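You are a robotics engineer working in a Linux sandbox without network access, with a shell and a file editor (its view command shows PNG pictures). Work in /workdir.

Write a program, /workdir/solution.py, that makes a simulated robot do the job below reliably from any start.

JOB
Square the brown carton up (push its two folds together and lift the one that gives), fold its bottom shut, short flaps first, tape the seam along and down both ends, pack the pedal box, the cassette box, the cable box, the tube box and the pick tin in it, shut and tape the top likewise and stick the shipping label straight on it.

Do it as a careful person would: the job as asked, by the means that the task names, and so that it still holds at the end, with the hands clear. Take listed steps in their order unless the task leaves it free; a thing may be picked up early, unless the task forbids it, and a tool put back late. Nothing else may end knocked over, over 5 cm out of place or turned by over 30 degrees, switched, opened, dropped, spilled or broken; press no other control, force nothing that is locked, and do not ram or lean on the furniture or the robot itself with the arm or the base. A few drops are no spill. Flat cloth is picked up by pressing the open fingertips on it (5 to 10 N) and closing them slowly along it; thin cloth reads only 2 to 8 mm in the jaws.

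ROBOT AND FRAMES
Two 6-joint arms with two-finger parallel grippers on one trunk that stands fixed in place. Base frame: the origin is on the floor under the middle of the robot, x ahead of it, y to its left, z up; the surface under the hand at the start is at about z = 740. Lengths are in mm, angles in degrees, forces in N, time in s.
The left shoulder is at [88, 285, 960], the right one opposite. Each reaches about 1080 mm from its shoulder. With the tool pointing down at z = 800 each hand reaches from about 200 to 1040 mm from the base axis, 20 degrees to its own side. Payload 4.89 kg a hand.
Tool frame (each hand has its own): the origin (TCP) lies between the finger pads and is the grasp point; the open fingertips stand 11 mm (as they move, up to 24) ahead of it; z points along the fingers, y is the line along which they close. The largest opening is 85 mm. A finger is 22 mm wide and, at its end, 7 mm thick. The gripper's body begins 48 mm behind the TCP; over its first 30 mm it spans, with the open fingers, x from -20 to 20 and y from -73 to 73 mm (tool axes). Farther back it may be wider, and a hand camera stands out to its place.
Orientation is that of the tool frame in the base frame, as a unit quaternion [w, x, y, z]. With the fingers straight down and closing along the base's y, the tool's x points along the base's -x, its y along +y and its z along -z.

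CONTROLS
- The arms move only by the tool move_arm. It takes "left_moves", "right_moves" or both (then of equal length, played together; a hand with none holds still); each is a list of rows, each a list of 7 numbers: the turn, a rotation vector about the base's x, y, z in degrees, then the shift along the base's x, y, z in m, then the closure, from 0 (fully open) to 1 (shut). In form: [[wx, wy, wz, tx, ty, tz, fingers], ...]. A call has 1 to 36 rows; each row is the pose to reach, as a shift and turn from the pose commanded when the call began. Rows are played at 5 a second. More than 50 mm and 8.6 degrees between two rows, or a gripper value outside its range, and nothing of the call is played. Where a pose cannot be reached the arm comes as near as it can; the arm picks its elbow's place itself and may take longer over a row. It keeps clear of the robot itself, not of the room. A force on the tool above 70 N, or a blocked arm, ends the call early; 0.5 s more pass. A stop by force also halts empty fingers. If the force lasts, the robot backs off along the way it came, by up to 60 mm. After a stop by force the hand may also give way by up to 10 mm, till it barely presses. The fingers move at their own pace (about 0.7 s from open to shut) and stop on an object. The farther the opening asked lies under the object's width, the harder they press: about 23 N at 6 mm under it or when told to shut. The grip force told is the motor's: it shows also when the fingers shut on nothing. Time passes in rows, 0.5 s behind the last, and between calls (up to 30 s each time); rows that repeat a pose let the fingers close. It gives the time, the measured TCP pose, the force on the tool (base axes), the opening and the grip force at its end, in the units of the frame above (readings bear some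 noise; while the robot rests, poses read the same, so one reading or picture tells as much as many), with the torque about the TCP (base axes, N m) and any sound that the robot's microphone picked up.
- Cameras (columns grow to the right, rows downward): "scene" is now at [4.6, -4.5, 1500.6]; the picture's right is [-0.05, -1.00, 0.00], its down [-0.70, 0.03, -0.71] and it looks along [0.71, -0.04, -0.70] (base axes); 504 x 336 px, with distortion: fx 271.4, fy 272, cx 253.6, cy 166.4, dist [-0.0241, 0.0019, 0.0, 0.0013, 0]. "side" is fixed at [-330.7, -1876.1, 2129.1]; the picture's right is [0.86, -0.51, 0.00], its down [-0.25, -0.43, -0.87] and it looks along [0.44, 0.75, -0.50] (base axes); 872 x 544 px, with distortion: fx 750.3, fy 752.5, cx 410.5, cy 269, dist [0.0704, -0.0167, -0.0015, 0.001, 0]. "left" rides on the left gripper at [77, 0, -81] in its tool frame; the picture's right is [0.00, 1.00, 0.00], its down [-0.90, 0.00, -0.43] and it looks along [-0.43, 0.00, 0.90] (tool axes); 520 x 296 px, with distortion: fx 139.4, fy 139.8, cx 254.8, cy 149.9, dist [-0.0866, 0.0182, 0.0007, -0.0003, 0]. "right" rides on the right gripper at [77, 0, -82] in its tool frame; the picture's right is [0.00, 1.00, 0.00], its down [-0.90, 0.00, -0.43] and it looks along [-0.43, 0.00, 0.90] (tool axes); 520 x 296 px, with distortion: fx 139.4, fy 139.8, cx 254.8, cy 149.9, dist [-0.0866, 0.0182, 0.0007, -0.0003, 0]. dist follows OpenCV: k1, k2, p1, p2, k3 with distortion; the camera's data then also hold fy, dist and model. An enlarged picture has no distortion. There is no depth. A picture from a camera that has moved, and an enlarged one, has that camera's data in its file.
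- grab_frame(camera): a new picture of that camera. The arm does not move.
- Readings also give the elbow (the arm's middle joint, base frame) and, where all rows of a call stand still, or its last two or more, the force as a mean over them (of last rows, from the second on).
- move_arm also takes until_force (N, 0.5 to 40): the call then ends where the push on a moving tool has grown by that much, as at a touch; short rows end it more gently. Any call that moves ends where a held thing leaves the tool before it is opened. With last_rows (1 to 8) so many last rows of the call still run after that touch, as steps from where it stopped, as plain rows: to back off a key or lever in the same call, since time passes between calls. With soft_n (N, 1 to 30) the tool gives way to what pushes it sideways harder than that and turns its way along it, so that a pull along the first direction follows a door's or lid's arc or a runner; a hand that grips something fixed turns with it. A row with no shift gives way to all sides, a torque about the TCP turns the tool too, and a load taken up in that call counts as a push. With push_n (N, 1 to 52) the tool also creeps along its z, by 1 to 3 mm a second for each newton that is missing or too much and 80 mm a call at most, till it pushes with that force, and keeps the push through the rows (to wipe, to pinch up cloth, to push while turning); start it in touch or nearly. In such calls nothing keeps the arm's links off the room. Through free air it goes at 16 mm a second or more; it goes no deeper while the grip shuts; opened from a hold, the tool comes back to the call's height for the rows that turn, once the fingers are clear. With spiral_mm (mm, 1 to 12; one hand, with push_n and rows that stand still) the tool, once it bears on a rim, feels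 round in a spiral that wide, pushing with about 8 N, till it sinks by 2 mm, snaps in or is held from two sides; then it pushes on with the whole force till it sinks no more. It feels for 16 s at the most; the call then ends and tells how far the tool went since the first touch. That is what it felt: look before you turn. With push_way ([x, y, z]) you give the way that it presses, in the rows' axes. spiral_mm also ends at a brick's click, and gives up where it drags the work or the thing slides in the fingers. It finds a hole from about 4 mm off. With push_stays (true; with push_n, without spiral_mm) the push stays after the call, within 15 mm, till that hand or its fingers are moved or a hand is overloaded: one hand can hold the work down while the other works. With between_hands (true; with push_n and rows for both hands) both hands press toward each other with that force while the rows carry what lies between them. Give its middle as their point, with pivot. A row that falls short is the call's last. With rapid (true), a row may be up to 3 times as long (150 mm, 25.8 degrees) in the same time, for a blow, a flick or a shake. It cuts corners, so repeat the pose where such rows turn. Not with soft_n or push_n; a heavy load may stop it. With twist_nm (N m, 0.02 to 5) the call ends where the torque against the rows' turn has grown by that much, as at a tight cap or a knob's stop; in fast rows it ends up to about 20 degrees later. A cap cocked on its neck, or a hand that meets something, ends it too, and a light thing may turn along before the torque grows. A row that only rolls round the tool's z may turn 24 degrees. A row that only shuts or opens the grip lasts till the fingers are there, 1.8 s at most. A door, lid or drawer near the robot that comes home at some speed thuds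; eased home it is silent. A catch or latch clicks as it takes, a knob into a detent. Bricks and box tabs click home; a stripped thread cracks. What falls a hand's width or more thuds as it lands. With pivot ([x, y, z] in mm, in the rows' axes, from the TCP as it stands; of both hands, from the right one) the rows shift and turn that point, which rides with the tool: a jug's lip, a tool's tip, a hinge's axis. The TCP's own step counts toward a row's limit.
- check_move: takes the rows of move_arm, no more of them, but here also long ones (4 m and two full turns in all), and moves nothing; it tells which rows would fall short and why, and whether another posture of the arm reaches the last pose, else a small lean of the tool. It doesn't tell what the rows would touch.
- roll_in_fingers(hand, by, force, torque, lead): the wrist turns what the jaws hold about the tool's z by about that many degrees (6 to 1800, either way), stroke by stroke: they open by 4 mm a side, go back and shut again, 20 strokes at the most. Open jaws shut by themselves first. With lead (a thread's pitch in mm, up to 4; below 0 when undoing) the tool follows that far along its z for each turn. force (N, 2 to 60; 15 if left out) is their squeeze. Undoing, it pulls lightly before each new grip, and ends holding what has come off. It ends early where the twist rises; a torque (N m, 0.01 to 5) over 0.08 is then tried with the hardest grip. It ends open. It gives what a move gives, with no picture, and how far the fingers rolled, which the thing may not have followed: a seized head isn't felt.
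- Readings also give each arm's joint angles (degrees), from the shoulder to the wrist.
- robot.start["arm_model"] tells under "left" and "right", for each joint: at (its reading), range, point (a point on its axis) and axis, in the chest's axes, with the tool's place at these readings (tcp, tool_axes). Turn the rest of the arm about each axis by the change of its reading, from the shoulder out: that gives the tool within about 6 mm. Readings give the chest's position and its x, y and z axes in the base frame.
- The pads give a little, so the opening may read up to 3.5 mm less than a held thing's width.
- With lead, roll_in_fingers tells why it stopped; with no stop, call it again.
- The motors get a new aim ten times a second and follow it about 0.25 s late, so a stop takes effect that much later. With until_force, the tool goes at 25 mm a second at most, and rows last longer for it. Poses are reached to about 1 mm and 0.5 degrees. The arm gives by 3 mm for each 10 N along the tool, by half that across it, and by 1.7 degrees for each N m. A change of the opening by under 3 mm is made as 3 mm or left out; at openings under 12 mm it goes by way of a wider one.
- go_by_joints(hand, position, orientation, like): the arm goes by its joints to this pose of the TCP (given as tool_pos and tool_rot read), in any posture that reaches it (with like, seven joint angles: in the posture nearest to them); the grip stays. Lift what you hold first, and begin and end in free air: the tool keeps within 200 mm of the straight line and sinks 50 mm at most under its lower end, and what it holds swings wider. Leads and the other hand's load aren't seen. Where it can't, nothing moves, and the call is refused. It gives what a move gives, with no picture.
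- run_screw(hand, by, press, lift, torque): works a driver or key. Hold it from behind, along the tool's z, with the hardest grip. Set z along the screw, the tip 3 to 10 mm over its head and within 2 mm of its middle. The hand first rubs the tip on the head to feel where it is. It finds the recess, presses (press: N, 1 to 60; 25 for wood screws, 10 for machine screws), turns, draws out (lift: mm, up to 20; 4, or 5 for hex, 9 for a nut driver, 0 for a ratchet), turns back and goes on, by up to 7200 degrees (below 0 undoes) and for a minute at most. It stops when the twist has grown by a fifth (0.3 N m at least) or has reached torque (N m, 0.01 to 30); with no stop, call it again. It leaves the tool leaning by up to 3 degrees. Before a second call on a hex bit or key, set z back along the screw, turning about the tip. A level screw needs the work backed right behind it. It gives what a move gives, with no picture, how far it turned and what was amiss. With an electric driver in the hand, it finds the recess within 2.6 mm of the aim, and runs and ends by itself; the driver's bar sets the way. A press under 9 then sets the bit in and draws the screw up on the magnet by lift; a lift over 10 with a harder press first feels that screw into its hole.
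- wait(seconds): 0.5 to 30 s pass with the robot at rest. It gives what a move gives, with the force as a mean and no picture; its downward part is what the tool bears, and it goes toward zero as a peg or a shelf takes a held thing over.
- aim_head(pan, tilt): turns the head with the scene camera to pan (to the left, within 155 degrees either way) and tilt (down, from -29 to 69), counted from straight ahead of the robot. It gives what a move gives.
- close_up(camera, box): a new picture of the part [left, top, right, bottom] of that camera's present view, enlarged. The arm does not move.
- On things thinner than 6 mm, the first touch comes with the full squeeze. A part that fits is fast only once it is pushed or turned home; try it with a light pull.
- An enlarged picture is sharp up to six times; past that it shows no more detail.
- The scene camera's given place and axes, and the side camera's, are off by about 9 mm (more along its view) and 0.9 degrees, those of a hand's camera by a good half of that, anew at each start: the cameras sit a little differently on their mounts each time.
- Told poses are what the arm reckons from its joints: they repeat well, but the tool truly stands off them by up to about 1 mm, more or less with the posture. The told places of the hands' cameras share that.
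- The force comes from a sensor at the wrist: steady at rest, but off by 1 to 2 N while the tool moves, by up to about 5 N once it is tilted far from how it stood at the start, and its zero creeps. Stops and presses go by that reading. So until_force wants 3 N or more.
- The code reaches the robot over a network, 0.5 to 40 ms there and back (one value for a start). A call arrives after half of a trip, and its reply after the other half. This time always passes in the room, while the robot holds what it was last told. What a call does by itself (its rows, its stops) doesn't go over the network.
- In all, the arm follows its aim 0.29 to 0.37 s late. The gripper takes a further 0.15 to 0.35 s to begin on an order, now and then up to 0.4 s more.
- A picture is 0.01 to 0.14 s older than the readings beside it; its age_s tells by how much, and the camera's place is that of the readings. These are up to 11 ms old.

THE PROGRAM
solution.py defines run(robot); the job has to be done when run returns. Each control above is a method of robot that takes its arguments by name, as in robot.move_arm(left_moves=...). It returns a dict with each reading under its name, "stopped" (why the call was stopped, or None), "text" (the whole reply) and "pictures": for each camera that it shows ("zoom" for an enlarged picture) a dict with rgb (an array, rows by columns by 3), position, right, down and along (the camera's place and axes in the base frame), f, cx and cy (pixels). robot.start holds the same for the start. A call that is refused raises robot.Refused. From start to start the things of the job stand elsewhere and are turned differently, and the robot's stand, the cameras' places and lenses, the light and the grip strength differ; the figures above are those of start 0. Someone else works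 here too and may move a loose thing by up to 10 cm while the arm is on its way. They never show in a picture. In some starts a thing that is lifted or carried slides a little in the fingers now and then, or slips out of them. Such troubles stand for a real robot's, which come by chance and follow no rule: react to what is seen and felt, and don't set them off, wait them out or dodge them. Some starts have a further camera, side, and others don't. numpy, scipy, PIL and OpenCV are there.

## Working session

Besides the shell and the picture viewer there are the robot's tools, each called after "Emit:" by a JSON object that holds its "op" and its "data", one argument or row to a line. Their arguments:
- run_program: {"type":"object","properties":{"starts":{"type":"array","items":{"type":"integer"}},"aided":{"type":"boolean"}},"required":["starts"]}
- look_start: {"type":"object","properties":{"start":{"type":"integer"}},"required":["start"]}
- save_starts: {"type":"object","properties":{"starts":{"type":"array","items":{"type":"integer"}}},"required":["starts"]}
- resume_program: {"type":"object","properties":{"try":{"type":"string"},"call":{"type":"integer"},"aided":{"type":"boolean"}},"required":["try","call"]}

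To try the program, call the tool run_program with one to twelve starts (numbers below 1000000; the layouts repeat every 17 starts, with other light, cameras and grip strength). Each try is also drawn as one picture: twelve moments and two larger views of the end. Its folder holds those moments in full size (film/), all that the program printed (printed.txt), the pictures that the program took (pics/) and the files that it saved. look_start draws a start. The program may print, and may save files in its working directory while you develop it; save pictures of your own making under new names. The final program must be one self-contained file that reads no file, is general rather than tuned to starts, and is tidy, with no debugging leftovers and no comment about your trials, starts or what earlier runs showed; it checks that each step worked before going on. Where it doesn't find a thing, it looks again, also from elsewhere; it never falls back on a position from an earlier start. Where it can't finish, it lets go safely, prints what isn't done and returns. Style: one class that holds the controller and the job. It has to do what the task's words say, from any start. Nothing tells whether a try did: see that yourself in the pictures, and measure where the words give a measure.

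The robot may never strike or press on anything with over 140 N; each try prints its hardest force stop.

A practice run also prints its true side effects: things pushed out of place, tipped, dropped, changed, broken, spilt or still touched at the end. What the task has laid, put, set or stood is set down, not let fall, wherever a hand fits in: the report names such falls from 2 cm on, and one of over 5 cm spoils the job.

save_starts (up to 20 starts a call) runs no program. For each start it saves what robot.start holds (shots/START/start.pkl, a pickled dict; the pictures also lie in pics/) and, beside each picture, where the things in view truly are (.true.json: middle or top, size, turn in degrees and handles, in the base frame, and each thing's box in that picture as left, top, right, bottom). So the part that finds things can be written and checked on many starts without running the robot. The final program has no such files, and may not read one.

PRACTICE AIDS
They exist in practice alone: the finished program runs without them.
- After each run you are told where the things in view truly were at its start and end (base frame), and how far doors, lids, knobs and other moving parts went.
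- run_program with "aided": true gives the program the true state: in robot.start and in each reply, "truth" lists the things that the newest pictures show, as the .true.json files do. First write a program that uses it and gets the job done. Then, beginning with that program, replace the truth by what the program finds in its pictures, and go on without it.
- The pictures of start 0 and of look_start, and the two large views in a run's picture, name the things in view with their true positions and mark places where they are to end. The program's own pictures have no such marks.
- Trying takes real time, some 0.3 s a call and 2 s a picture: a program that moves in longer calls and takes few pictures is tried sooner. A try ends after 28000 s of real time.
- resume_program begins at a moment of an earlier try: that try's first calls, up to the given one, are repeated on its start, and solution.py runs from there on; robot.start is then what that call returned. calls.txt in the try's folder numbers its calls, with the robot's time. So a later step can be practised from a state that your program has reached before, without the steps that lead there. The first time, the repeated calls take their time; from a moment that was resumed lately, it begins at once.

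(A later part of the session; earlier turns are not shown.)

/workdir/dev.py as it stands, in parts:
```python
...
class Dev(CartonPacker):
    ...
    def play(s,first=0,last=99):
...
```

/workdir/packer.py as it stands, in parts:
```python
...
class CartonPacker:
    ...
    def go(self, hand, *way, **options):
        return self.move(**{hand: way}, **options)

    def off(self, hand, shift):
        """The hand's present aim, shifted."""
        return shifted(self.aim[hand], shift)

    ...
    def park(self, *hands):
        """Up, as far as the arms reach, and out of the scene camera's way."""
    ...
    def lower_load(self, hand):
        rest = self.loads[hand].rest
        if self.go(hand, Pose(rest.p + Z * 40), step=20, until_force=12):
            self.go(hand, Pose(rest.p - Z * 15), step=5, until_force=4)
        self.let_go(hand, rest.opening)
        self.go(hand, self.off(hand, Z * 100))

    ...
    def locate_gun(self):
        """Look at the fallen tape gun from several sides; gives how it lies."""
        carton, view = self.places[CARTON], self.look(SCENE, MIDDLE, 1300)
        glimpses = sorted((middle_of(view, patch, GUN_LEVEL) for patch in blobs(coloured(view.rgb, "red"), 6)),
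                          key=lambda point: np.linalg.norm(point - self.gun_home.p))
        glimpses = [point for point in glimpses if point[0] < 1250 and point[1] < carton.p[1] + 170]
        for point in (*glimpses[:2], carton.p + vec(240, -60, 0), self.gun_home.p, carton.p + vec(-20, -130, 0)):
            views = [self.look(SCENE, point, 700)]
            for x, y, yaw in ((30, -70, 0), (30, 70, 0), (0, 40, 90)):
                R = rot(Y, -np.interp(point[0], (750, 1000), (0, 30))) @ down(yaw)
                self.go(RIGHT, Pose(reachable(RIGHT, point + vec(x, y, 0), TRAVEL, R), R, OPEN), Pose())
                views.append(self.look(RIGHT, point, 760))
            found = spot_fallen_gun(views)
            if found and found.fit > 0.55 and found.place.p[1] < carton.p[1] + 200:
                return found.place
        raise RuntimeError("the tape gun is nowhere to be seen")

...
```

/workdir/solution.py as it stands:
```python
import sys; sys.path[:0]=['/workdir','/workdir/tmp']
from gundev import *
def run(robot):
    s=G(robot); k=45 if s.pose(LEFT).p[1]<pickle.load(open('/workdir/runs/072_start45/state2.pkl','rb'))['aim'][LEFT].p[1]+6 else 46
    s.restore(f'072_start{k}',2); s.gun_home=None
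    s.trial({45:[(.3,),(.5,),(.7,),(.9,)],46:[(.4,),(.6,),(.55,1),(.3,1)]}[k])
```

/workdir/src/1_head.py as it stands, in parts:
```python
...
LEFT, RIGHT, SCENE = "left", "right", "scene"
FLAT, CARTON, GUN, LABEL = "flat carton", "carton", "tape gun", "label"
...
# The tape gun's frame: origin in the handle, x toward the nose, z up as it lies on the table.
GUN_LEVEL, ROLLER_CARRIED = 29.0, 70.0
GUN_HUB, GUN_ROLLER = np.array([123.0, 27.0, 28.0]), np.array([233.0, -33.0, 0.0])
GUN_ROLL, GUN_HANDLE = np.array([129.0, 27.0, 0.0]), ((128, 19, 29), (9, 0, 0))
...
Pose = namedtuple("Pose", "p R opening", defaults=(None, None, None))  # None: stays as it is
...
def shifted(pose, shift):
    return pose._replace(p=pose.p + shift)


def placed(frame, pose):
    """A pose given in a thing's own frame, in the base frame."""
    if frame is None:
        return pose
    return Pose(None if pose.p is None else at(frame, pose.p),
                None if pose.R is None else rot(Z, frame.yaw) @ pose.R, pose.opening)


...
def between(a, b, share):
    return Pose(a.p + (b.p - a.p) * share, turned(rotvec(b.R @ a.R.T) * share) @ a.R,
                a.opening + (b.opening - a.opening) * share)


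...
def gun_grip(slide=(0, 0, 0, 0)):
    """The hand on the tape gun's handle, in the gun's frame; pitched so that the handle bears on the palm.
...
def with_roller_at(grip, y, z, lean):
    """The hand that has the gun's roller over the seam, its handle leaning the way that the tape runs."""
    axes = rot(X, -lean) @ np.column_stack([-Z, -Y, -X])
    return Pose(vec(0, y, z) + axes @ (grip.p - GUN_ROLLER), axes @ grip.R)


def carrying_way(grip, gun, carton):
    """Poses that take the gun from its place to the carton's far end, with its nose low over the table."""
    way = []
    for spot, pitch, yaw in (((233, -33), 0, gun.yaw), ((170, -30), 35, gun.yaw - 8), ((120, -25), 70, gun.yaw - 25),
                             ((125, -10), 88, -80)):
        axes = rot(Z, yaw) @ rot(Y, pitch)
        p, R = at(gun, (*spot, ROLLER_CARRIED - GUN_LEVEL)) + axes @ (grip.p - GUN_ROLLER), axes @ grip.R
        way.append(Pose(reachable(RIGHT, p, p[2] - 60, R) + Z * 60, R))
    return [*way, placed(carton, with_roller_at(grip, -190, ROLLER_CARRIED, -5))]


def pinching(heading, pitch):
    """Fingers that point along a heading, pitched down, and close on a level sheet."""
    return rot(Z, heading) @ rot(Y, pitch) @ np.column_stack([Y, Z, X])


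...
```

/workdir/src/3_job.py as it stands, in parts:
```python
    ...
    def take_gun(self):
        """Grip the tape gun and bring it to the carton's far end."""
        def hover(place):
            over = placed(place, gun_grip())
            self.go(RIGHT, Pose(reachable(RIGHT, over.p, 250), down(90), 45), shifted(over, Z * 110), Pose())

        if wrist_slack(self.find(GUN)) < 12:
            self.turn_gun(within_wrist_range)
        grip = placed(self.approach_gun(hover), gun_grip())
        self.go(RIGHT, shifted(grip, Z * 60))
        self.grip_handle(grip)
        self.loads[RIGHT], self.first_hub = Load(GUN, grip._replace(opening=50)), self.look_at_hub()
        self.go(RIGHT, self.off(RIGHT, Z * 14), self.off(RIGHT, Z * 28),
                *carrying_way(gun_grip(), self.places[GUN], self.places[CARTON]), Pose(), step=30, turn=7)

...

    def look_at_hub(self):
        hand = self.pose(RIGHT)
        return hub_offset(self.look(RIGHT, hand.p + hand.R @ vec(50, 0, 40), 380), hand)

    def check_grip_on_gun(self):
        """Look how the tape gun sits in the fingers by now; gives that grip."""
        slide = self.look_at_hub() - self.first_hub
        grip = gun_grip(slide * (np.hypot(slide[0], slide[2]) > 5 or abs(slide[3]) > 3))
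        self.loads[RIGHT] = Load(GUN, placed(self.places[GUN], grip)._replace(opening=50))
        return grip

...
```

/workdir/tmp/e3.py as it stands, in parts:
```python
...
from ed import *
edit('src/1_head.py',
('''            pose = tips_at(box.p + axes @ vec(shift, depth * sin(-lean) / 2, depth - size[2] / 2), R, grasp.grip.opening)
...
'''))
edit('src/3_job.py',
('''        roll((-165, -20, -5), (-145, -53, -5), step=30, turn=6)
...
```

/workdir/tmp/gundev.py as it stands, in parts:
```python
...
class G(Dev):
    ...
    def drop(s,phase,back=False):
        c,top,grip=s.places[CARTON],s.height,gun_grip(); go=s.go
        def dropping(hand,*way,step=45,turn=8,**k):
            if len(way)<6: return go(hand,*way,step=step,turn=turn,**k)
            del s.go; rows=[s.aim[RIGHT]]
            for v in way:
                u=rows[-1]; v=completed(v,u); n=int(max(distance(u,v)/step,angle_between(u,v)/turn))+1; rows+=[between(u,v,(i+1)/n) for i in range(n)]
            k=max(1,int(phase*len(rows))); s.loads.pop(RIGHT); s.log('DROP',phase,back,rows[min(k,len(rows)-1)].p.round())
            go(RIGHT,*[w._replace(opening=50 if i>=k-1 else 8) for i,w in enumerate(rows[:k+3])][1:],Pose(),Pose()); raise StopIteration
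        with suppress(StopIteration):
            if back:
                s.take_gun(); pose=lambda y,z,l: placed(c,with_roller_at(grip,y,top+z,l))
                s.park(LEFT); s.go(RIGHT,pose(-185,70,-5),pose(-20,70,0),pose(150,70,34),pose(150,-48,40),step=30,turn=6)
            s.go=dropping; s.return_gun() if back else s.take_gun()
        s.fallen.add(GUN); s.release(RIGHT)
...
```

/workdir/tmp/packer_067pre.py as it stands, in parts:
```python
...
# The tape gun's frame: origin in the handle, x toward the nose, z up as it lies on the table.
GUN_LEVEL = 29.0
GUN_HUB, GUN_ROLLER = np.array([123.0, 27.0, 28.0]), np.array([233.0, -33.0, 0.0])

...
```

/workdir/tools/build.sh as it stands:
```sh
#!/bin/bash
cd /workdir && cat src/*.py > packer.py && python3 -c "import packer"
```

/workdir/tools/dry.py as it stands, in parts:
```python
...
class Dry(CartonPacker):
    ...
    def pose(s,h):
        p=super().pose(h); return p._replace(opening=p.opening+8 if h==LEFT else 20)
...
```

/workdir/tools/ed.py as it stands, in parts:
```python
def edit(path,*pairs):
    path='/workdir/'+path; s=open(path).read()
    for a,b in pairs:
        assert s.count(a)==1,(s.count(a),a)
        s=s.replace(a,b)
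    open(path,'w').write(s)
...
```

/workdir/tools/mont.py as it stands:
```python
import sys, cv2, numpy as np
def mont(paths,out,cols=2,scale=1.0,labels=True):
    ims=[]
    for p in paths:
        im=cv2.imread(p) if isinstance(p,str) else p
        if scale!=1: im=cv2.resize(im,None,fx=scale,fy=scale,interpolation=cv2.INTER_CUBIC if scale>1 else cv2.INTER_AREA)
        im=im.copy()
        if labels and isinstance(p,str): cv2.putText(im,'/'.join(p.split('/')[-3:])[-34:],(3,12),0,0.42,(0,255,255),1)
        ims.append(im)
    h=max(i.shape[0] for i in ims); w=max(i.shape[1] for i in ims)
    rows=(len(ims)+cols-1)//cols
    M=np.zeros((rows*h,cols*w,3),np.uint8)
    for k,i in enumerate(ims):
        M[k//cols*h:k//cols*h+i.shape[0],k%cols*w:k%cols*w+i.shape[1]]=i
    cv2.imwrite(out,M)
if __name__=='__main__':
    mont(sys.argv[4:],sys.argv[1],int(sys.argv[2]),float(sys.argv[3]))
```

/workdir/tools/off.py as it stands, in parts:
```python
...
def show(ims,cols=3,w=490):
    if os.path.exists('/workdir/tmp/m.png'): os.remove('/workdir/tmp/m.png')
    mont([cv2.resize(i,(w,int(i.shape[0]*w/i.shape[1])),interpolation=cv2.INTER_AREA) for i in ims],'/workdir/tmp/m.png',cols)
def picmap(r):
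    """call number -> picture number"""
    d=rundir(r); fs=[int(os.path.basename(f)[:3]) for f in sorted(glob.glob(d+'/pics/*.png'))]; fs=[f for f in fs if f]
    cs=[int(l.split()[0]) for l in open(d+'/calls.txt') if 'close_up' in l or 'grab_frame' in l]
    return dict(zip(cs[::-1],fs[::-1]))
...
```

Emit:
{"op": "resume_program", "data": {
  "try": "072_start45",
  "call": 138
}}

```text
start 45: the program ran to its end; ended at 369 s after 135 calls; force stops 0; side effects: wj gun on the floor; picture: runs/088_start45/film.png
truly, at the start (base frame, mm): pedal box middle [713.0, 258.0, 764.0], turned 94.0 degrees; brown carton inside top [720.0, -25.0, 818.0], turned -62.0 degrees; cassette box middle [803.0, 259.0, 780.0], turned 89.0 degrees; cable box middle [898.0, 250.0, 759.0], turned 95.0 degrees; tube box middle [742.0, 370.0, 762.0], turned 179.0 degrees; pick tin middle [882.0, 364.0, 755.0], turned -175.0 degrees; shipping label middle [916.0, -549.0, 815.0], turned -75.0 degrees; brown carton back bottom flap middle [751.0, -179.0, 751.0], turned to 0.0 degrees (shut 90.0, open 0.0); white order tray middle [808.0, 299.0, 746.0], turned 91.0 degrees; brown carton front bottom flap middle [681.0, -46.0, 742.0], turned to 0.0 degrees (shut 90.0, open 0.0); brown carton left bottom flap middle [668.0, -13.0, 748.0], turned to 0.0 degrees (shut 90.0, open 0.0); brown carton back wall middle [830.0, -137.0, 751.0], turned to 178.0 degrees (shut 90.0, open 0.0); red tape gun middle [791.0, -371.0, 769.0], turned 3.0 degrees; brown carton left wall middle [743.0, 27.0, 748.0], turned to 2.0 degrees (shut 90.0, open 0.0)
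truly, at the end (base frame, mm): brown carton middle [667.0, -87.0, 866.0], turned -41.0 degrees; pedal box middle [713.0, 258.0, 764.0], turned 94.0 degrees; brown carton inside top [717.0, -29.0, 911.0], turned -41.0 degrees; cassette box middle [803.0, 259.0, 780.0], turned 89.0 degrees; cable box middle [898.0, 250.0, 759.0], turned 95.0 degrees; tube box middle [742.0, 370.0, 762.0], turned 179.0 degrees; pick tin middle [882.0, 364.0, 755.0], turned -175.0 degrees; shipping label middle [916.0, -549.0, 815.0], turned -75.0 degrees; brown carton front bottom flap middle [686.0, -64.0, 940.0], turned to 52.3 degrees (shut 90.0, open 0.0); brown carton right bottom flap middle [774.0, -77.0, 915.0], turned to 87.9 degrees (shut 90.0, open 0.0); brown carton back bottom flap middle [749.0, 5.0, 940.0], turned to 52.3 degrees (shut 90.0, open 0.0); brown carton left bottom flap middle [661.0, 18.0, 915.0], turned to 87.9 degrees (shut 90.0, open 0.0); brown carton right wall middle [803.0, -103.0, 866.0], turned to 88.9 degrees (shut 90.0, open 0.0); brown carton back wall middle [769.0, 27.0, 866.0], turned to 91.1 degrees (shut 90.0, open 0.0); brown carton left wall middle [633.0, 43.0, 866.0], turned to 88.9 degrees (shut 90.0, open 0.0); brown carton front top flap middle [667.0, -87.0, 778.0], turned to 1.4 degrees (shut 90.0, open 0.0)
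truly, parts that move: brown carton back bottom flap turns from 90 (shut) to 0 (open) degrees: 0 at the start, 0 to 90.3 on the way, 52.3 at the end; brown carton front bottom flap turns from 90 (shut) to 0 (open) degrees: 0 at the start, 0 to 90.3 on the way, 52.3 at the end; brown carton left bottom flap turns from 90 (shut) to 0 (open) degrees: 0 at the start, 0 to 90 on the way, 87.9 at the end; brown carton back wall turns from 90 (shut) to 0 (open) degrees: 178 at the start, 91.1 to 178 on the way, 91.1 at the end; brown carton left wall turns from 90 (shut) to 0 (open) degrees: 2 at the start, 2 to 88.9 on the way, 88.9 at the end; brown carton right bottom flap turns from 90 (shut) to 0 (open) degrees: 89.8 at the start, 87.9 to 90 on the way, 87.9 at the end; brown carton right wall turns from 90 (shut) to 0 (open) degrees: 88.8 at the start, 88.7 to 88.9 on the way, 88.9 at the end; brown carton left top flap turns from 90 (shut) to 0 (open) degrees: 0 at the start, 0 to 0 on the way, 0 at the end
[17] t=221 DROP 0.30 False [ 736. -314.  179.]
[32] t=239 lies 0 0.90 [ 637. -337.   29.] -19 [  0.   0. 100.]
[46] t=264 OK (700,-388,2.8) home (700,-390,2.6)
[63] t=292 DROP 0.50 False [ 799. -329.  249.]
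[65] t=299 heard: thud
[78] t=314 lies 1
[88] t=322 lies 2
[98] t=331 lies 3
Trying again: the tape gun is nowhere to be seen.
[115] t=352 lies 4
[125] t=361 lies 5
[135] t=369 lies 6
[135] t=369 FAILED gun()
  File "/workdir/tmp/gundev.py", line 24, in locate_gun
    try: return super().locate_gun()
                ~~~~~~~~~~~~~~~~~~^^
  File "/workdir/packer.py", line 1590, in locate_gun
    raise RuntimeError("the tape gun is nowhere to be seen")
RuntimeError: the tape gun is nowhere to be seen
```

Emit:
{"op": "resume_program", "data": {
  "try": "072_start46",
  "call": 135
}}

```text
start 46: the program ran to its end; ended at 534 s after 186 calls; force stops 1, the hardest at 70 N; side effects: none; picture: runs/089_start46/film.png
truly, at the start (base frame, mm): pedal box middle [871.0, 372.0, 764.0], turned -87.0 degrees; brown carton inside top [720.0, 40.0, 818.0], turned -68.0 degrees; cassette box middle [781.0, 372.0, 780.0], turned -92.0 degrees; cable box middle [686.0, 381.0, 759.0], turned -86.0 degrees; tube box middle [842.0, 260.0, 762.0], turned -2.0 degrees; pick tin middle [702.0, 266.0, 755.0], turned 4.0 degrees; shipping label middle [812.0, -489.0, 815.0], turned -110.0 degrees; white order tray middle [776.0, 332.0, 746.0], turned -90.0 degrees; brown carton left wall middle [749.0, 89.0, 748.0], turned to 2.0 degrees (shut 90.0, open 0.0); brown carton left bottom flap middle [670.0, 58.0, 748.0], turned to 0.0 degrees (shut 90.0, open 0.0); brown carton left top flap middle [828.0, 120.0, 748.0], turned to 0.0 degrees (shut 90.0, open 0.0); brown carton back bottom flap middle [734.0, -116.0, 751.0], turned to 0.0 degrees (shut 90.0, open 0.0); brown carton right bottom flap middle [750.0, -147.0, 744.0], turned to -0.0 degrees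 (shut 90.0, open 0.0); brown carton front bottom flap middle [679.0, 24.0, 742.0], turned to 0.0 degrees (shut 90.0, open 0.0); red tape gun middle [767.0, -276.0, 769.0], turned 6.0 degrees; brown carton back wall middle [817.0, -83.0, 751.0], turned to 178.0 degrees (shut 90.0, open 0.0)
truly, at the end (base frame, mm): brown carton middle [885.0, -258.0, 866.0], turned -4.0 degrees; pedal box middle [871.0, 372.0, 764.0], turned -87.0 degrees; brown carton inside top [890.0, -181.0, 911.0], turned -4.0 degrees; cassette box middle [781.0, 372.0, 780.0], turned -92.0 degrees; cable box middle [686.0, 381.0, 759.0], turned -86.0 degrees; tube box middle [842.0, 260.0, 762.0], turned -2.0 degrees; pick tin middle [702.0, 266.0, 755.0], turned 4.0 degrees; shipping label middle [813.0, -489.0, 813.0], turned -110.0 degrees; brown carton front bottom flap middle [887.0, -227.0, 941.0], turned to 52.0 degrees (shut 90.0, open 0.0); brown carton left bottom flap middle [817.0, -176.0, 915.0], turned to 87.4 degrees (shut 90.0, open 0.0); brown carton back bottom flap middle [894.0, -131.0, 944.0], turned to 45.5 degrees (shut 90.0, open 0.0); brown carton right bottom flap middle [964.0, -186.0, 915.0], turned to 86.8 degrees (shut 90.0, open 0.0); red tape gun middle [857.0, -329.0, 870.0], turned -124.0 degrees; brown carton left wall middle [779.0, -173.0, 866.0], turned to 89.6 degrees (shut 90.0, open 0.0); brown carton back wall middle [896.0, -104.0, 866.0], turned to 90.4 degrees (shut 90.0, open 0.0); brown carton right wall middle [1002.0, -188.0, 866.0], turned to 89.6 degrees (shut 90.0, open 0.0)
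truly, parts that move: brown carton left wall turns from 90 (shut) to 0 (open) degrees: 2 at the start, 2 to 89.6 on the way, 89.6 at the end; brown carton left bottom flap turns from 90 (shut) to 0 (open) degrees: 0 at the start, 0 to 90 on the way, 87.4 at the end; brown carton left top flap turns from 90 (shut) to 0 (open) degrees: 0 at the start, 0 to 0 on the way, 0 at the end; brown carton back bottom flap turns from 90 (shut) to 0 (open) degrees: 0 at the start, 0 to 90.3 on the way, 45.5 at the end; brown carton right bottom flap turns from 90 (shut) to 0 (open) degrees: -0 at the start, -0 to 90 on the way, 86.8 at the end; brown carton front bottom flap turns from 90 (shut) to 0 (open) degrees: 0 at the start, 0 to 90.3 on the way, 52 at the end; brown carton back wall turns from 90 (shut) to 0 (open) degrees: 178 at the start, 90.4 to 178 on the way, 90.4 at the end; brown carton right wall turns from 90 (shut) to 0 (open) degrees: 88.4 at the start, 88.3 to 89.6 on the way, 89.6 at the end
[17] t=218 DROP 0.40 False [ 741. -235.  225.]
[32] t=237 lies 0 0.80 [ 604. -163.   19.] -5 [   9.    0. -100.]
[34] t=243 grip slant 48.0
[55] t=292 lies 1 0.90 [ 682. -255.   30.] -8 [  0.   3. 100.]
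[69] t=316 OK (678,-301,6.7) home (678,-302,6.7)
[86] t=345 DROP 0.60 False [ 796. -252.  253.]
[101] t=366 lies 2 0.60 [ 541. -347.   32.] -4 [ -1.   0. 100.]
[103] t=372 grip slant 48.0
[106] STOP stopped in row 7 (right hand): the held thing left the tool; the commanded pose is now the measured one
[125] t=414 lies 3 0.60 [ 547. -343.   32.] -5 [ -1.   0. 100.]
[127] t=419 grip slant 48.0
[147] t=456 lies 4 0.89 [ 682. -257.   29.] -9 [  0.   3. 100.]
[161] t=481 OK (678,-301,7.1) home (678,-302,6.7)
[185] t=529 DROP 0.55 1 [ 814. -262.  255.]
[186] STOP stopped in row 22 (right hand): the force on the tool passed its limit at 70 N (the readings are from after the stop); the commanded pose is now the m
[186] t=534 FAILED          ~~~~~~~~~^^^^^^^^^^^^^^^^^^^^^^^^^^
  File "/workdir/packer.py", line 970, in move
    raise RuntimeError(stopped)
RuntimeError: stopped in row 22 (right hand): the force on the tool passed its limit at 70 N (the readings are from after the stop); the commanded pose is now the measured one
```

```bash
cd /workdir; python3 - <<'E'
from tools.ed import *
between('src/1_head.py',"def carrying_way(","def pinching(",'''def carrying_way(grip, gun, carton):
    """Poses that take the gun from over its place, clear of the label's feeder, to the carton's far end."""
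    lifted = shifted(placed(gun, grip), Z * 140)._replace(opening=8)
    high, low = (placed(carton, with_roller_at(grip, -190, z, -5))._replace(opening=8) for z in (150, 70))
    return [lifted, between(lifted, high, 0.55), low]


''')
edit('src/1_head.py',("GUN_LEVEL, ROLLER_CARRIED = 29.0, 70.0\n","GUN_LEVEL = 29.0\n"))
between('src/3_job.py',"        self.go(RIGHT, self.off(RIGHT, Z * 14), self.off(RIGHT, Z * 28),","    def look_at_hub(",'''        self.go(RIGHT, *(self.off(RIGHT, Z * up) for up in (12, 25, 40, 60)),
                *carrying_way(gun_grip(), self.places[GUN], self.places[CARTON]), Pose(), step=30, turn=7)

    def return_gun(self):
        grip, carton = self.check_grip_on_gun(), self.places[CARTON]
        over = (placed(carton, with_roller_at(grip, y, self.height + 70, lean)) for y, lean in ((150, 35), (-140, -5)))
        self.go(RIGHT, *over, *carrying_way(grip, self.places[GUN], carton)[1::-1], turn=7)
        self.lower_load(RIGHT)

''')
edit('tmp/gundev.py',("len(way)<6","len(way)<4"),("s.park(LEFT); s.go(RIGHT,pose(-185,70,-5),pose(-20,70,0),pose(150,70,34),pose(150,-48,40),step=30,turn=6)","s.park(LEFT); s.go(RIGHT,pose(-185,90,-5),pose(-20,90,0),pose(150,90,34),pose(150,-48,40),step=30,turn=6)"))
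E
sh tools/build.sh; python3 tools/dry.py "range(17)" | tr ';|' '\n\n' | grep -v "g_carton 7" | grep -E "turn \[|lay_strip|reach|j[0-9]" | tr '\n' ';' | sed 's/ turn \[[^t]*t [0-9]* //g'
sed -i 's/45:\[(.3,),(.5,),(.7,),(.9,)\],46:\[(.4,),(.6,),(.55,1),(.3,1)\]/45:[(.55,),(.7,),(.85,),(.99,)],46:[(.62,),(.78,),(.7,1),(.55,1),(.4,1)]/' solution.py
```

```text
0;1;2;3;4;5;6;7;8;9; lay_strip/take_gun r g_feeder -1; lay_strip/return_gun r g_feeder -1;10;11;12;13; lay_strip/take_gun r g_feeder -7;14;15;16; lay_strip/take_gun r g_feeder 2;
```

Emit:
{"op": "resume_program", "data": {
  "try": "072_start45",
  "call": 138
}}

```text
start 45: the program ran to its end; ended at 779 s after 385 calls; force stops 0; side effects: wj carton back bottom is still touched; wj carton front bottom is still touched; picture: runs/090_start45/film.png
truly, at the start (base frame, mm): pedal box middle [713.0, 258.0, 764.0], turned 94.0 degrees; brown carton inside top [720.0, -25.0, 818.0], turned -62.0 degrees; cassette box middle [803.0, 259.0, 780.0], turned 89.0 degrees; cable box middle [898.0, 250.0, 759.0], turned 95.0 degrees; tube box middle [742.0, 370.0, 762.0], turned 179.0 degrees; pick tin middle [882.0, 364.0, 755.0], turned -175.0 degrees; shipping label middle [916.0, -549.0, 815.0], turned -75.0 degrees; brown carton back bottom flap middle [751.0, -179.0, 751.0], turned to 0.0 degrees (shut 90.0, open 0.0); white order tray middle [808.0, 299.0, 746.0], turned 91.0 degrees; brown carton front bottom flap middle [681.0, -46.0, 742.0], turned to 0.0 degrees (shut 90.0, open 0.0); brown carton left bottom flap middle [668.0, -13.0, 748.0], turned to 0.0 degrees (shut 90.0, open 0.0); brown carton back wall middle [830.0, -137.0, 751.0], turned to 178.0 degrees (shut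 90.0, open 0.0); red tape gun middle [791.0, -371.0, 769.0], turned 3.0 degrees; brown carton left wall middle [743.0, 27.0, 748.0], turned to 2.0 degrees (shut 90.0, open 0.0)
truly, at the end (base frame, mm): brown carton middle [666.0, -89.0, 866.0], turned -40.0 degrees; pedal box middle [713.0, 258.0, 764.0], turned 94.0 degrees; brown carton inside top [716.0, -31.0, 911.0], turned -40.0 degrees; cassette box middle [803.0, 259.0, 780.0], turned 89.0 degrees; cable box middle [898.0, 250.0, 759.0], turned 95.0 degrees; tube box middle [742.0, 370.0, 762.0], turned 179.0 degrees; pick tin middle [882.0, 364.0, 755.0], turned -175.0 degrees; shipping label middle [916.0, -549.0, 815.0], turned -75.0 degrees; brown carton left bottom flap middle [660.0, 15.0, 913.0], turned to 90.0 degrees (shut 90.0, open 0.0); brown carton back bottom flap middle [743.0, -3.0, 917.0], turned to 90.3 degrees (shut 90.0, open 0.0); brown carton front bottom flap middle [691.0, -60.0, 917.0], turned to 90.3 degrees (shut 90.0, open 0.0); brown carton left wall middle [632.0, 41.0, 866.0], turned to 88.6 degrees (shut 90.0, open 0.0); brown carton back wall middle [768.0, 26.0, 866.0], turned to 91.4 degrees (shut 90.0, open 0.0); brown carton right bottom flap middle [774.0, -79.0, 913.0], turned to 90.0 degrees (shut 90.0, open 0.0); brown carton right wall middle [803.0, -104.0, 866.0], turned to 88.6 degrees (shut 90.0, open 0.0); brown carton left top flap middle [632.0, 41.0, 781.0], turned to 0.0 degrees (shut 90.0, open 0.0)
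truly, parts that move: brown carton back bottom flap turns from 90 (shut) to 0 (open) degrees: 0 at the start, 0 to 90.3 on the way, 90.3 at the end; brown carton front bottom flap turns from 90 (shut) to 0 (open) degrees: 0 at the start, 0 to 90.3 on the way, 90.3 at the end; brown carton left bottom flap turns from 90 (shut) to 0 (open) degrees: 0 at the start, 0 to 90 on the way, 90 at the end; brown carton back wall turns from 90 (shut) to 0 (open) degrees: 178 at the start, 91.2 to 178 on the way, 91.4 at the end; brown carton left wall turns from 90 (shut) to 0 (open) degrees: 2 at the start, 2 to 88.8 on the way, 88.6 at the end; brown carton right bottom flap turns from 90 (shut) to 0 (open) degrees: 89.8 at the start, 89.6 to 90 on the way, 90 at the end; brown carton right wall turns from 90 (shut) to 0 (open) degrees: 88.8 at the start, 88.6 to 88.8 on the way, 88.6 at the end; brown carton left top flap turns from 90 (shut) to 0 (open) degrees: 0 at the start, 0 to 0 on the way, 0 at the end
[17] t=221 DROP 0.55 False [ 810. -278.  236.]
[32] t=240 lies 0 0.77 [922. -86.  25.] -51 [   0.    0. -100.]
[34] t=246 grip slant 0.00
[55] t=297 lies 1 0.90 [ 709. -332.   29.] -16 [  1.   3. 100.]
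[69] t=321 OK (700,-388,2.6) home (700,-390,2.6)
[86] t=349 DROP 0.70 False [ 846. -237.  259.]
[101] t=369 lies 2 0.85 [1079.  -66.   28.] -84 [  -1.    0. -100.]
[110] t=369 drag
[130] t=398 lies 3 0.78 [ 958. -145.   29.] -85 [  -3.    0. -100.]
[139] t=398 drag
[159] t=425 lies 4 0.81 [ 846. -222.   22.] -85 [   4.    0. -100.]
[161] t=428 grip slant 24.0
[181] t=468 lies 5 0.90 [ 710. -334.   29.] -16 [  0.   3. 100.]
[195] t=492 OK (701,-388,2.9) home (700,-390,2.6)
[212] t=521 DROP 0.85 False [ 877. -205.  257.]
[227] t=542 lies 6 0.80 [1034. -155.   20.] -154 [   5.    0. -100.]
[236] t=542 drag
[256] t=571 lies 7 0.80 [ 979. -287.   25.] -153 [   0.    0. -100.]
[265] t=575 grip slant 24.0
[285] t=614 lies 8 0.90 [ 708. -333.   28.] -16 [  1.   0. 100.]
[299] t=639 OK (701,-389,2.9) home (700,-390,2.6)
[316] t=667 DROP 0.99 False [ 899. -181.  254.]
[331] t=688 lies 9 0.79 [ 797. -384.   43.] 67 [ 28. -96.  -0.]
[349] t=711 lies 10 0.89 [ 863. -412.   28.] 64 [  5.  -7. 100.]
[351] t=714 grip slant 0.00
[371] t=755 lies 11 0.91 [ 707. -332.   30.] -16 [  0.   3. 100.]
[385] t=779 OK (701,-388,2.6) home (700,-390,2.6)
```

Emit:
{"op": "resume_program", "data": {
  "try": "072_start46",
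  "call": 135
}}

```text
start 46: the program ran to its end; ended at 972 s after 526 calls; force stops 0; side effects: none; picture: runs/091_start46/film.png
truly, at the start (base frame, mm): pedal box middle [871.0, 372.0, 764.0], turned -87.0 degrees; brown carton inside top [720.0, 40.0, 818.0], turned -68.0 degrees; cassette box middle [781.0, 372.0, 780.0], turned -92.0 degrees; cable box middle [686.0, 381.0, 759.0], turned -86.0 degrees; tube box middle [842.0, 260.0, 762.0], turned -2.0 degrees; pick tin middle [702.0, 266.0, 755.0], turned 4.0 degrees; shipping label middle [812.0, -489.0, 815.0], turned -110.0 degrees; white order tray middle [776.0, 332.0, 746.0], turned -90.0 degrees; brown carton left wall middle [749.0, 89.0, 748.0], turned to 2.0 degrees (shut 90.0, open 0.0); brown carton left bottom flap middle [670.0, 58.0, 748.0], turned to 0.0 degrees (shut 90.0, open 0.0); brown carton left top flap middle [828.0, 120.0, 748.0], turned to 0.0 degrees (shut 90.0, open 0.0); brown carton back bottom flap middle [734.0, -116.0, 751.0], turned to 0.0 degrees (shut 90.0, open 0.0); brown carton right bottom flap middle [750.0, -147.0, 744.0], turned to -0.0 degrees (shut 90.0, open 0.0); brown carton front bottom flap middle [679.0, 24.0, 742.0], turned to 0.0 degrees (shut 90.0, open 0.0); red tape gun middle [767.0, -276.0, 769.0], turned 6.0 degrees; brown carton back wall middle [817.0, -83.0, 751.0], turned to 178.0 degrees (shut 90.0, open 0.0)
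truly, at the end (base frame, mm): brown carton middle [289.0, 249.0, 155.0], turned -168.0 degrees; pedal box middle [871.0, 372.0, 764.0], turned -87.0 degrees; cassette box middle [781.0, 372.0, 780.0], turned -92.0 degrees; cable box middle [686.0, 381.0, 759.0], turned -86.0 degrees; tube box middle [842.0, 260.0, 762.0], turned -2.0 degrees; pick tin middle [702.0, 266.0, 755.0], turned 4.0 degrees; shipping label middle [812.0, -489.0, 815.0], turned -110.0 degrees; white order tray middle [776.0, 332.0, 746.0], turned -90.0 degrees
truly, parts that move: brown carton left wall turns from 90 (shut) to 0 (open) degrees: 2 at the start, 2 to 89.9 on the way, 89.9 at the end; brown carton left bottom flap turns from 90 (shut) to 0 (open) degrees: 0 at the start, 0 to 90 on the way, 87.1 at the end; brown carton left top flap turns from 90 (shut) to 0 (open) degrees: 0 at the start, 0 to 0 on the way, 0 at the end; brown carton back bottom flap turns from 90 (shut) to 0 (open) degrees: 0 at the start, 0 to 90.3 on the way, 51.8 at the end; brown carton right bottom flap turns from 90 (shut) to 0 (open) degrees: -0 at the start, -0 to 90 on the way, 90 at the end; brown carton front bottom flap turns from 90 (shut) to 0 (open) degrees: 0 at the start, 0 to 90.3 on the way, 51.8 at the end; brown carton back wall turns from 90 (shut) to 0 (open) degrees: 178 at the start, 90.1 to 178 on the way, 90.1 at the end; brown carton right wall turns from 90 (shut) to 0 (open) degrees: 88.4 at the start, 88.3 to 89.9 on the way, 89.9 at the end
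[17] t=217 DROP 0.62 False [ 824. -213.  261.]
[32] t=237 lies 0 0.77 [1048.  -37.   21.] -121 [   4.    0. -100.]
[41] t=237 drag
[61] t=266 lies 1 0.82 [1030. -120.   21.] -121 [   5.   -3. -100.]
[70] t=266 drag
[90] t=294 lies 2 0.78 [ 901. -153.   21.] -119 [   3.    0. -100.]
[97] t=297 grip slant 0.00
[117] t=336 lies 3 0.90 [ 683. -257.   29.] -8 [  0.   3. 100.]
[131] t=361 OK (678,-300,6.6) home (678,-302,6.7)
[148] t=390 DROP 0.78 False [ 866. -193.  258.]
[163] t=410 lies 4 0.78 [1055.  -45.   25.] -113 [   0.    0. -100.]
[172] t=410 drag
[192] t=438 lies 5 0.81 [1018. -112.   21.] -114 [   5.   -3. -100.]
[201] t=438 drag
[221] t=466 lies 6 0.81 [ 885. -147.   22.] -113 [   7.   -7. -100.]
[226] t=470 grip slant 0.00
[246] t=511 lies 7 0.89 [ 679. -257.   29.] -8 [  0.   0. 100.]
[260] t=536 OK (678,-301,7.2) home (678,-302,6.7)
[284] t=584 DROP 0.70 1 [ 808. -219.  246.]
[299] t=606 lies 8 0.80 [924.  23.  25.] -60 [   3.   -3. -100.]
[308] t=606 drag
[327] t=633 lies 9 0.79 [898. -90.  25.] -60 [   0.    0. -100.]
[329] t=638 grip slant 24.0
[349] t=682 lies 10 0.89 [ 679. -260.   29.] -7 [  0.   0. 100.]
[363] t=706 OK (677,-300,6.9) home (678,-302,6.7)
[409] t=791 heard: thud
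[411] t=791 DROP 0.55 1 [ 838. -182.  330.]
[426] t=810 lies 11 0.82 [1141. -267.   19.] -150 [   5.    0. -100.]
[435] t=810 drag
[454] t=840 lies 12 0.81 [1000. -236.   19.] -152 [   8.    0. -100.]
[463] t=844 grip slant 24.0
[483] t=884 lies 13 0.90 [ 680. -254.   28.] -9 [  0.   0. 100.]
[497] t=908 OK (678,-301,6.6) home (678,-302,6.7)
[500] t=910 MISS carton (676,82,20.1) 0.34
[502] t=910 MISS carton (653,87,43.1) 0.24
[504] t=910 MISS carton (666,134,42.1) 0.36
[506] t=910 MISS carton (438,-163,22.1) 0.47
[508] t=910 MISS carton (812,200,21.4) 0.45
[526] SHORT ["left hand out of reach, approached as far as the arm can: row 4 (row 4: the arm would meet the robot's body; short by 16.0 mm and 0.0 degrees)"]
[526] t=972 FAILED ^^^^^^^^^^^^^^^^^^^^^^^^
  File "/workdir/packer.py", line 957, in move
    stopped = self.send({hand: path[first:first + 36] for hand, path in paths.items()}, guard)
  File "/workdir/packer.py", line 985, in send
    raise RuntimeError("a pose is out of reach")
RuntimeError: a pose is out of reach
```

```bash
cd /workdir; grep -E "^\[(3[6-9][0-9]|4[01][0-9])\]" runs/091_start46/notes.txt | tail -12 | cut -c1-150; awk '$1>=135+400 && $1<=135+412' runs/091_start46/calls.txt | cut -c1-100; rm -f tmp/m.png; python3 - <<'E'
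import sys; sys.path[:0]=['.','tools']
from off import *
pm=picmap('091'); ks=[k for k in sorted(pm) if 135+385<k<135+420]; print(ks)
show([cv2.imread(glob.glob(f'runs/091_start46/pics/{pm[k]:03d}_*.png')[0]) for k in ks[-9:]],3,420)
E
```

```text
[361] t=704 glance tape gun (677,-300,6.9) 0.92
[366] t=708 glance carton (692,19,49.6) 0.76
[367] t=708 glance carton (692,19,49.6) 0.76
[369] t=714 glance carton (692,19,49.5) 0.75
[381] t=733 glance carton (718,-17,50.8) 0.79
[383] t=737 glance carton (718,-17,50.8) 0.78
[387] t=742 glance carton (719,-17,50.6) 0.78
[388] t=742 glance tape gun (677,-300,6.9) 0.91
[390] t=746 glance tape gun (677,-301,6.9) 0.85
[397] t=760 glance tape gun (677,-253,-8.4) 0.88
[399] t=765 glance tape gun (677,-253,-7.9) 0.84
[411] t=791 gun grip [ 0.5 -0.9  1.  -0.4] [0. 0. 0.] 0.00
535 766.3 s move_arm
536 769.4 s move_arm
537 771.2 s move_arm
538 771.2 s grab_frame
539 771.2 s close_up
540 778.3 s move_arm
541 779.8 s move_arm
542 780.7 s move_arm
543 784.3 s move_arm
544 790.7 s move_arm
545 790.8 s grab_frame
546 790.8 s close_up
547 796.3 s move_arm
[522, 523, 525, 532, 534, 538, 539, 545, 546, 551, 552, 554]
```

View /workdir/tmp/m.png

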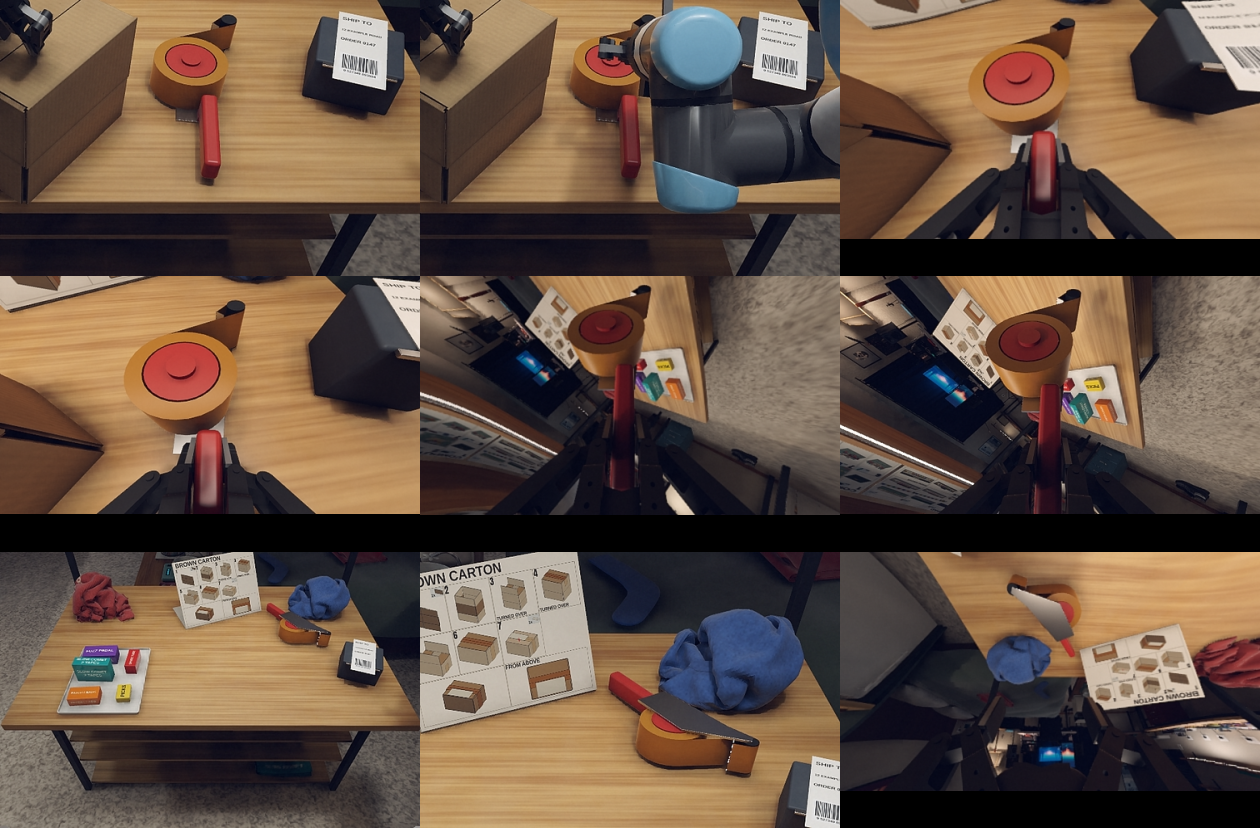

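```bash
cd /workdir && sed -i 's/np.interp(point\[0\], (750, 1000), (0, 30))/np.interp(point[0], (750, 1000), (0, 18))/' src/3_job.py && sh tools/build.sh && cat tmp/whole.py && cat > tmp/whole.py <<'E'
import sys; sys.path[:0]=['/workdir','/workdir/tmp']
from gundev import *
class W(G):
    def recover_gun(s): s.locs=0; super().recover_gun()
def run(robot):
    W(robot).play()
E
cp tmp/whole.py solution.py; awk 'length>120' packer.py | wc -l
```

```text
import sys; sys.path.insert(0,'/workdir')
from dev import *
def run(robot):
    s=Dev(robot); s.play()
1
```

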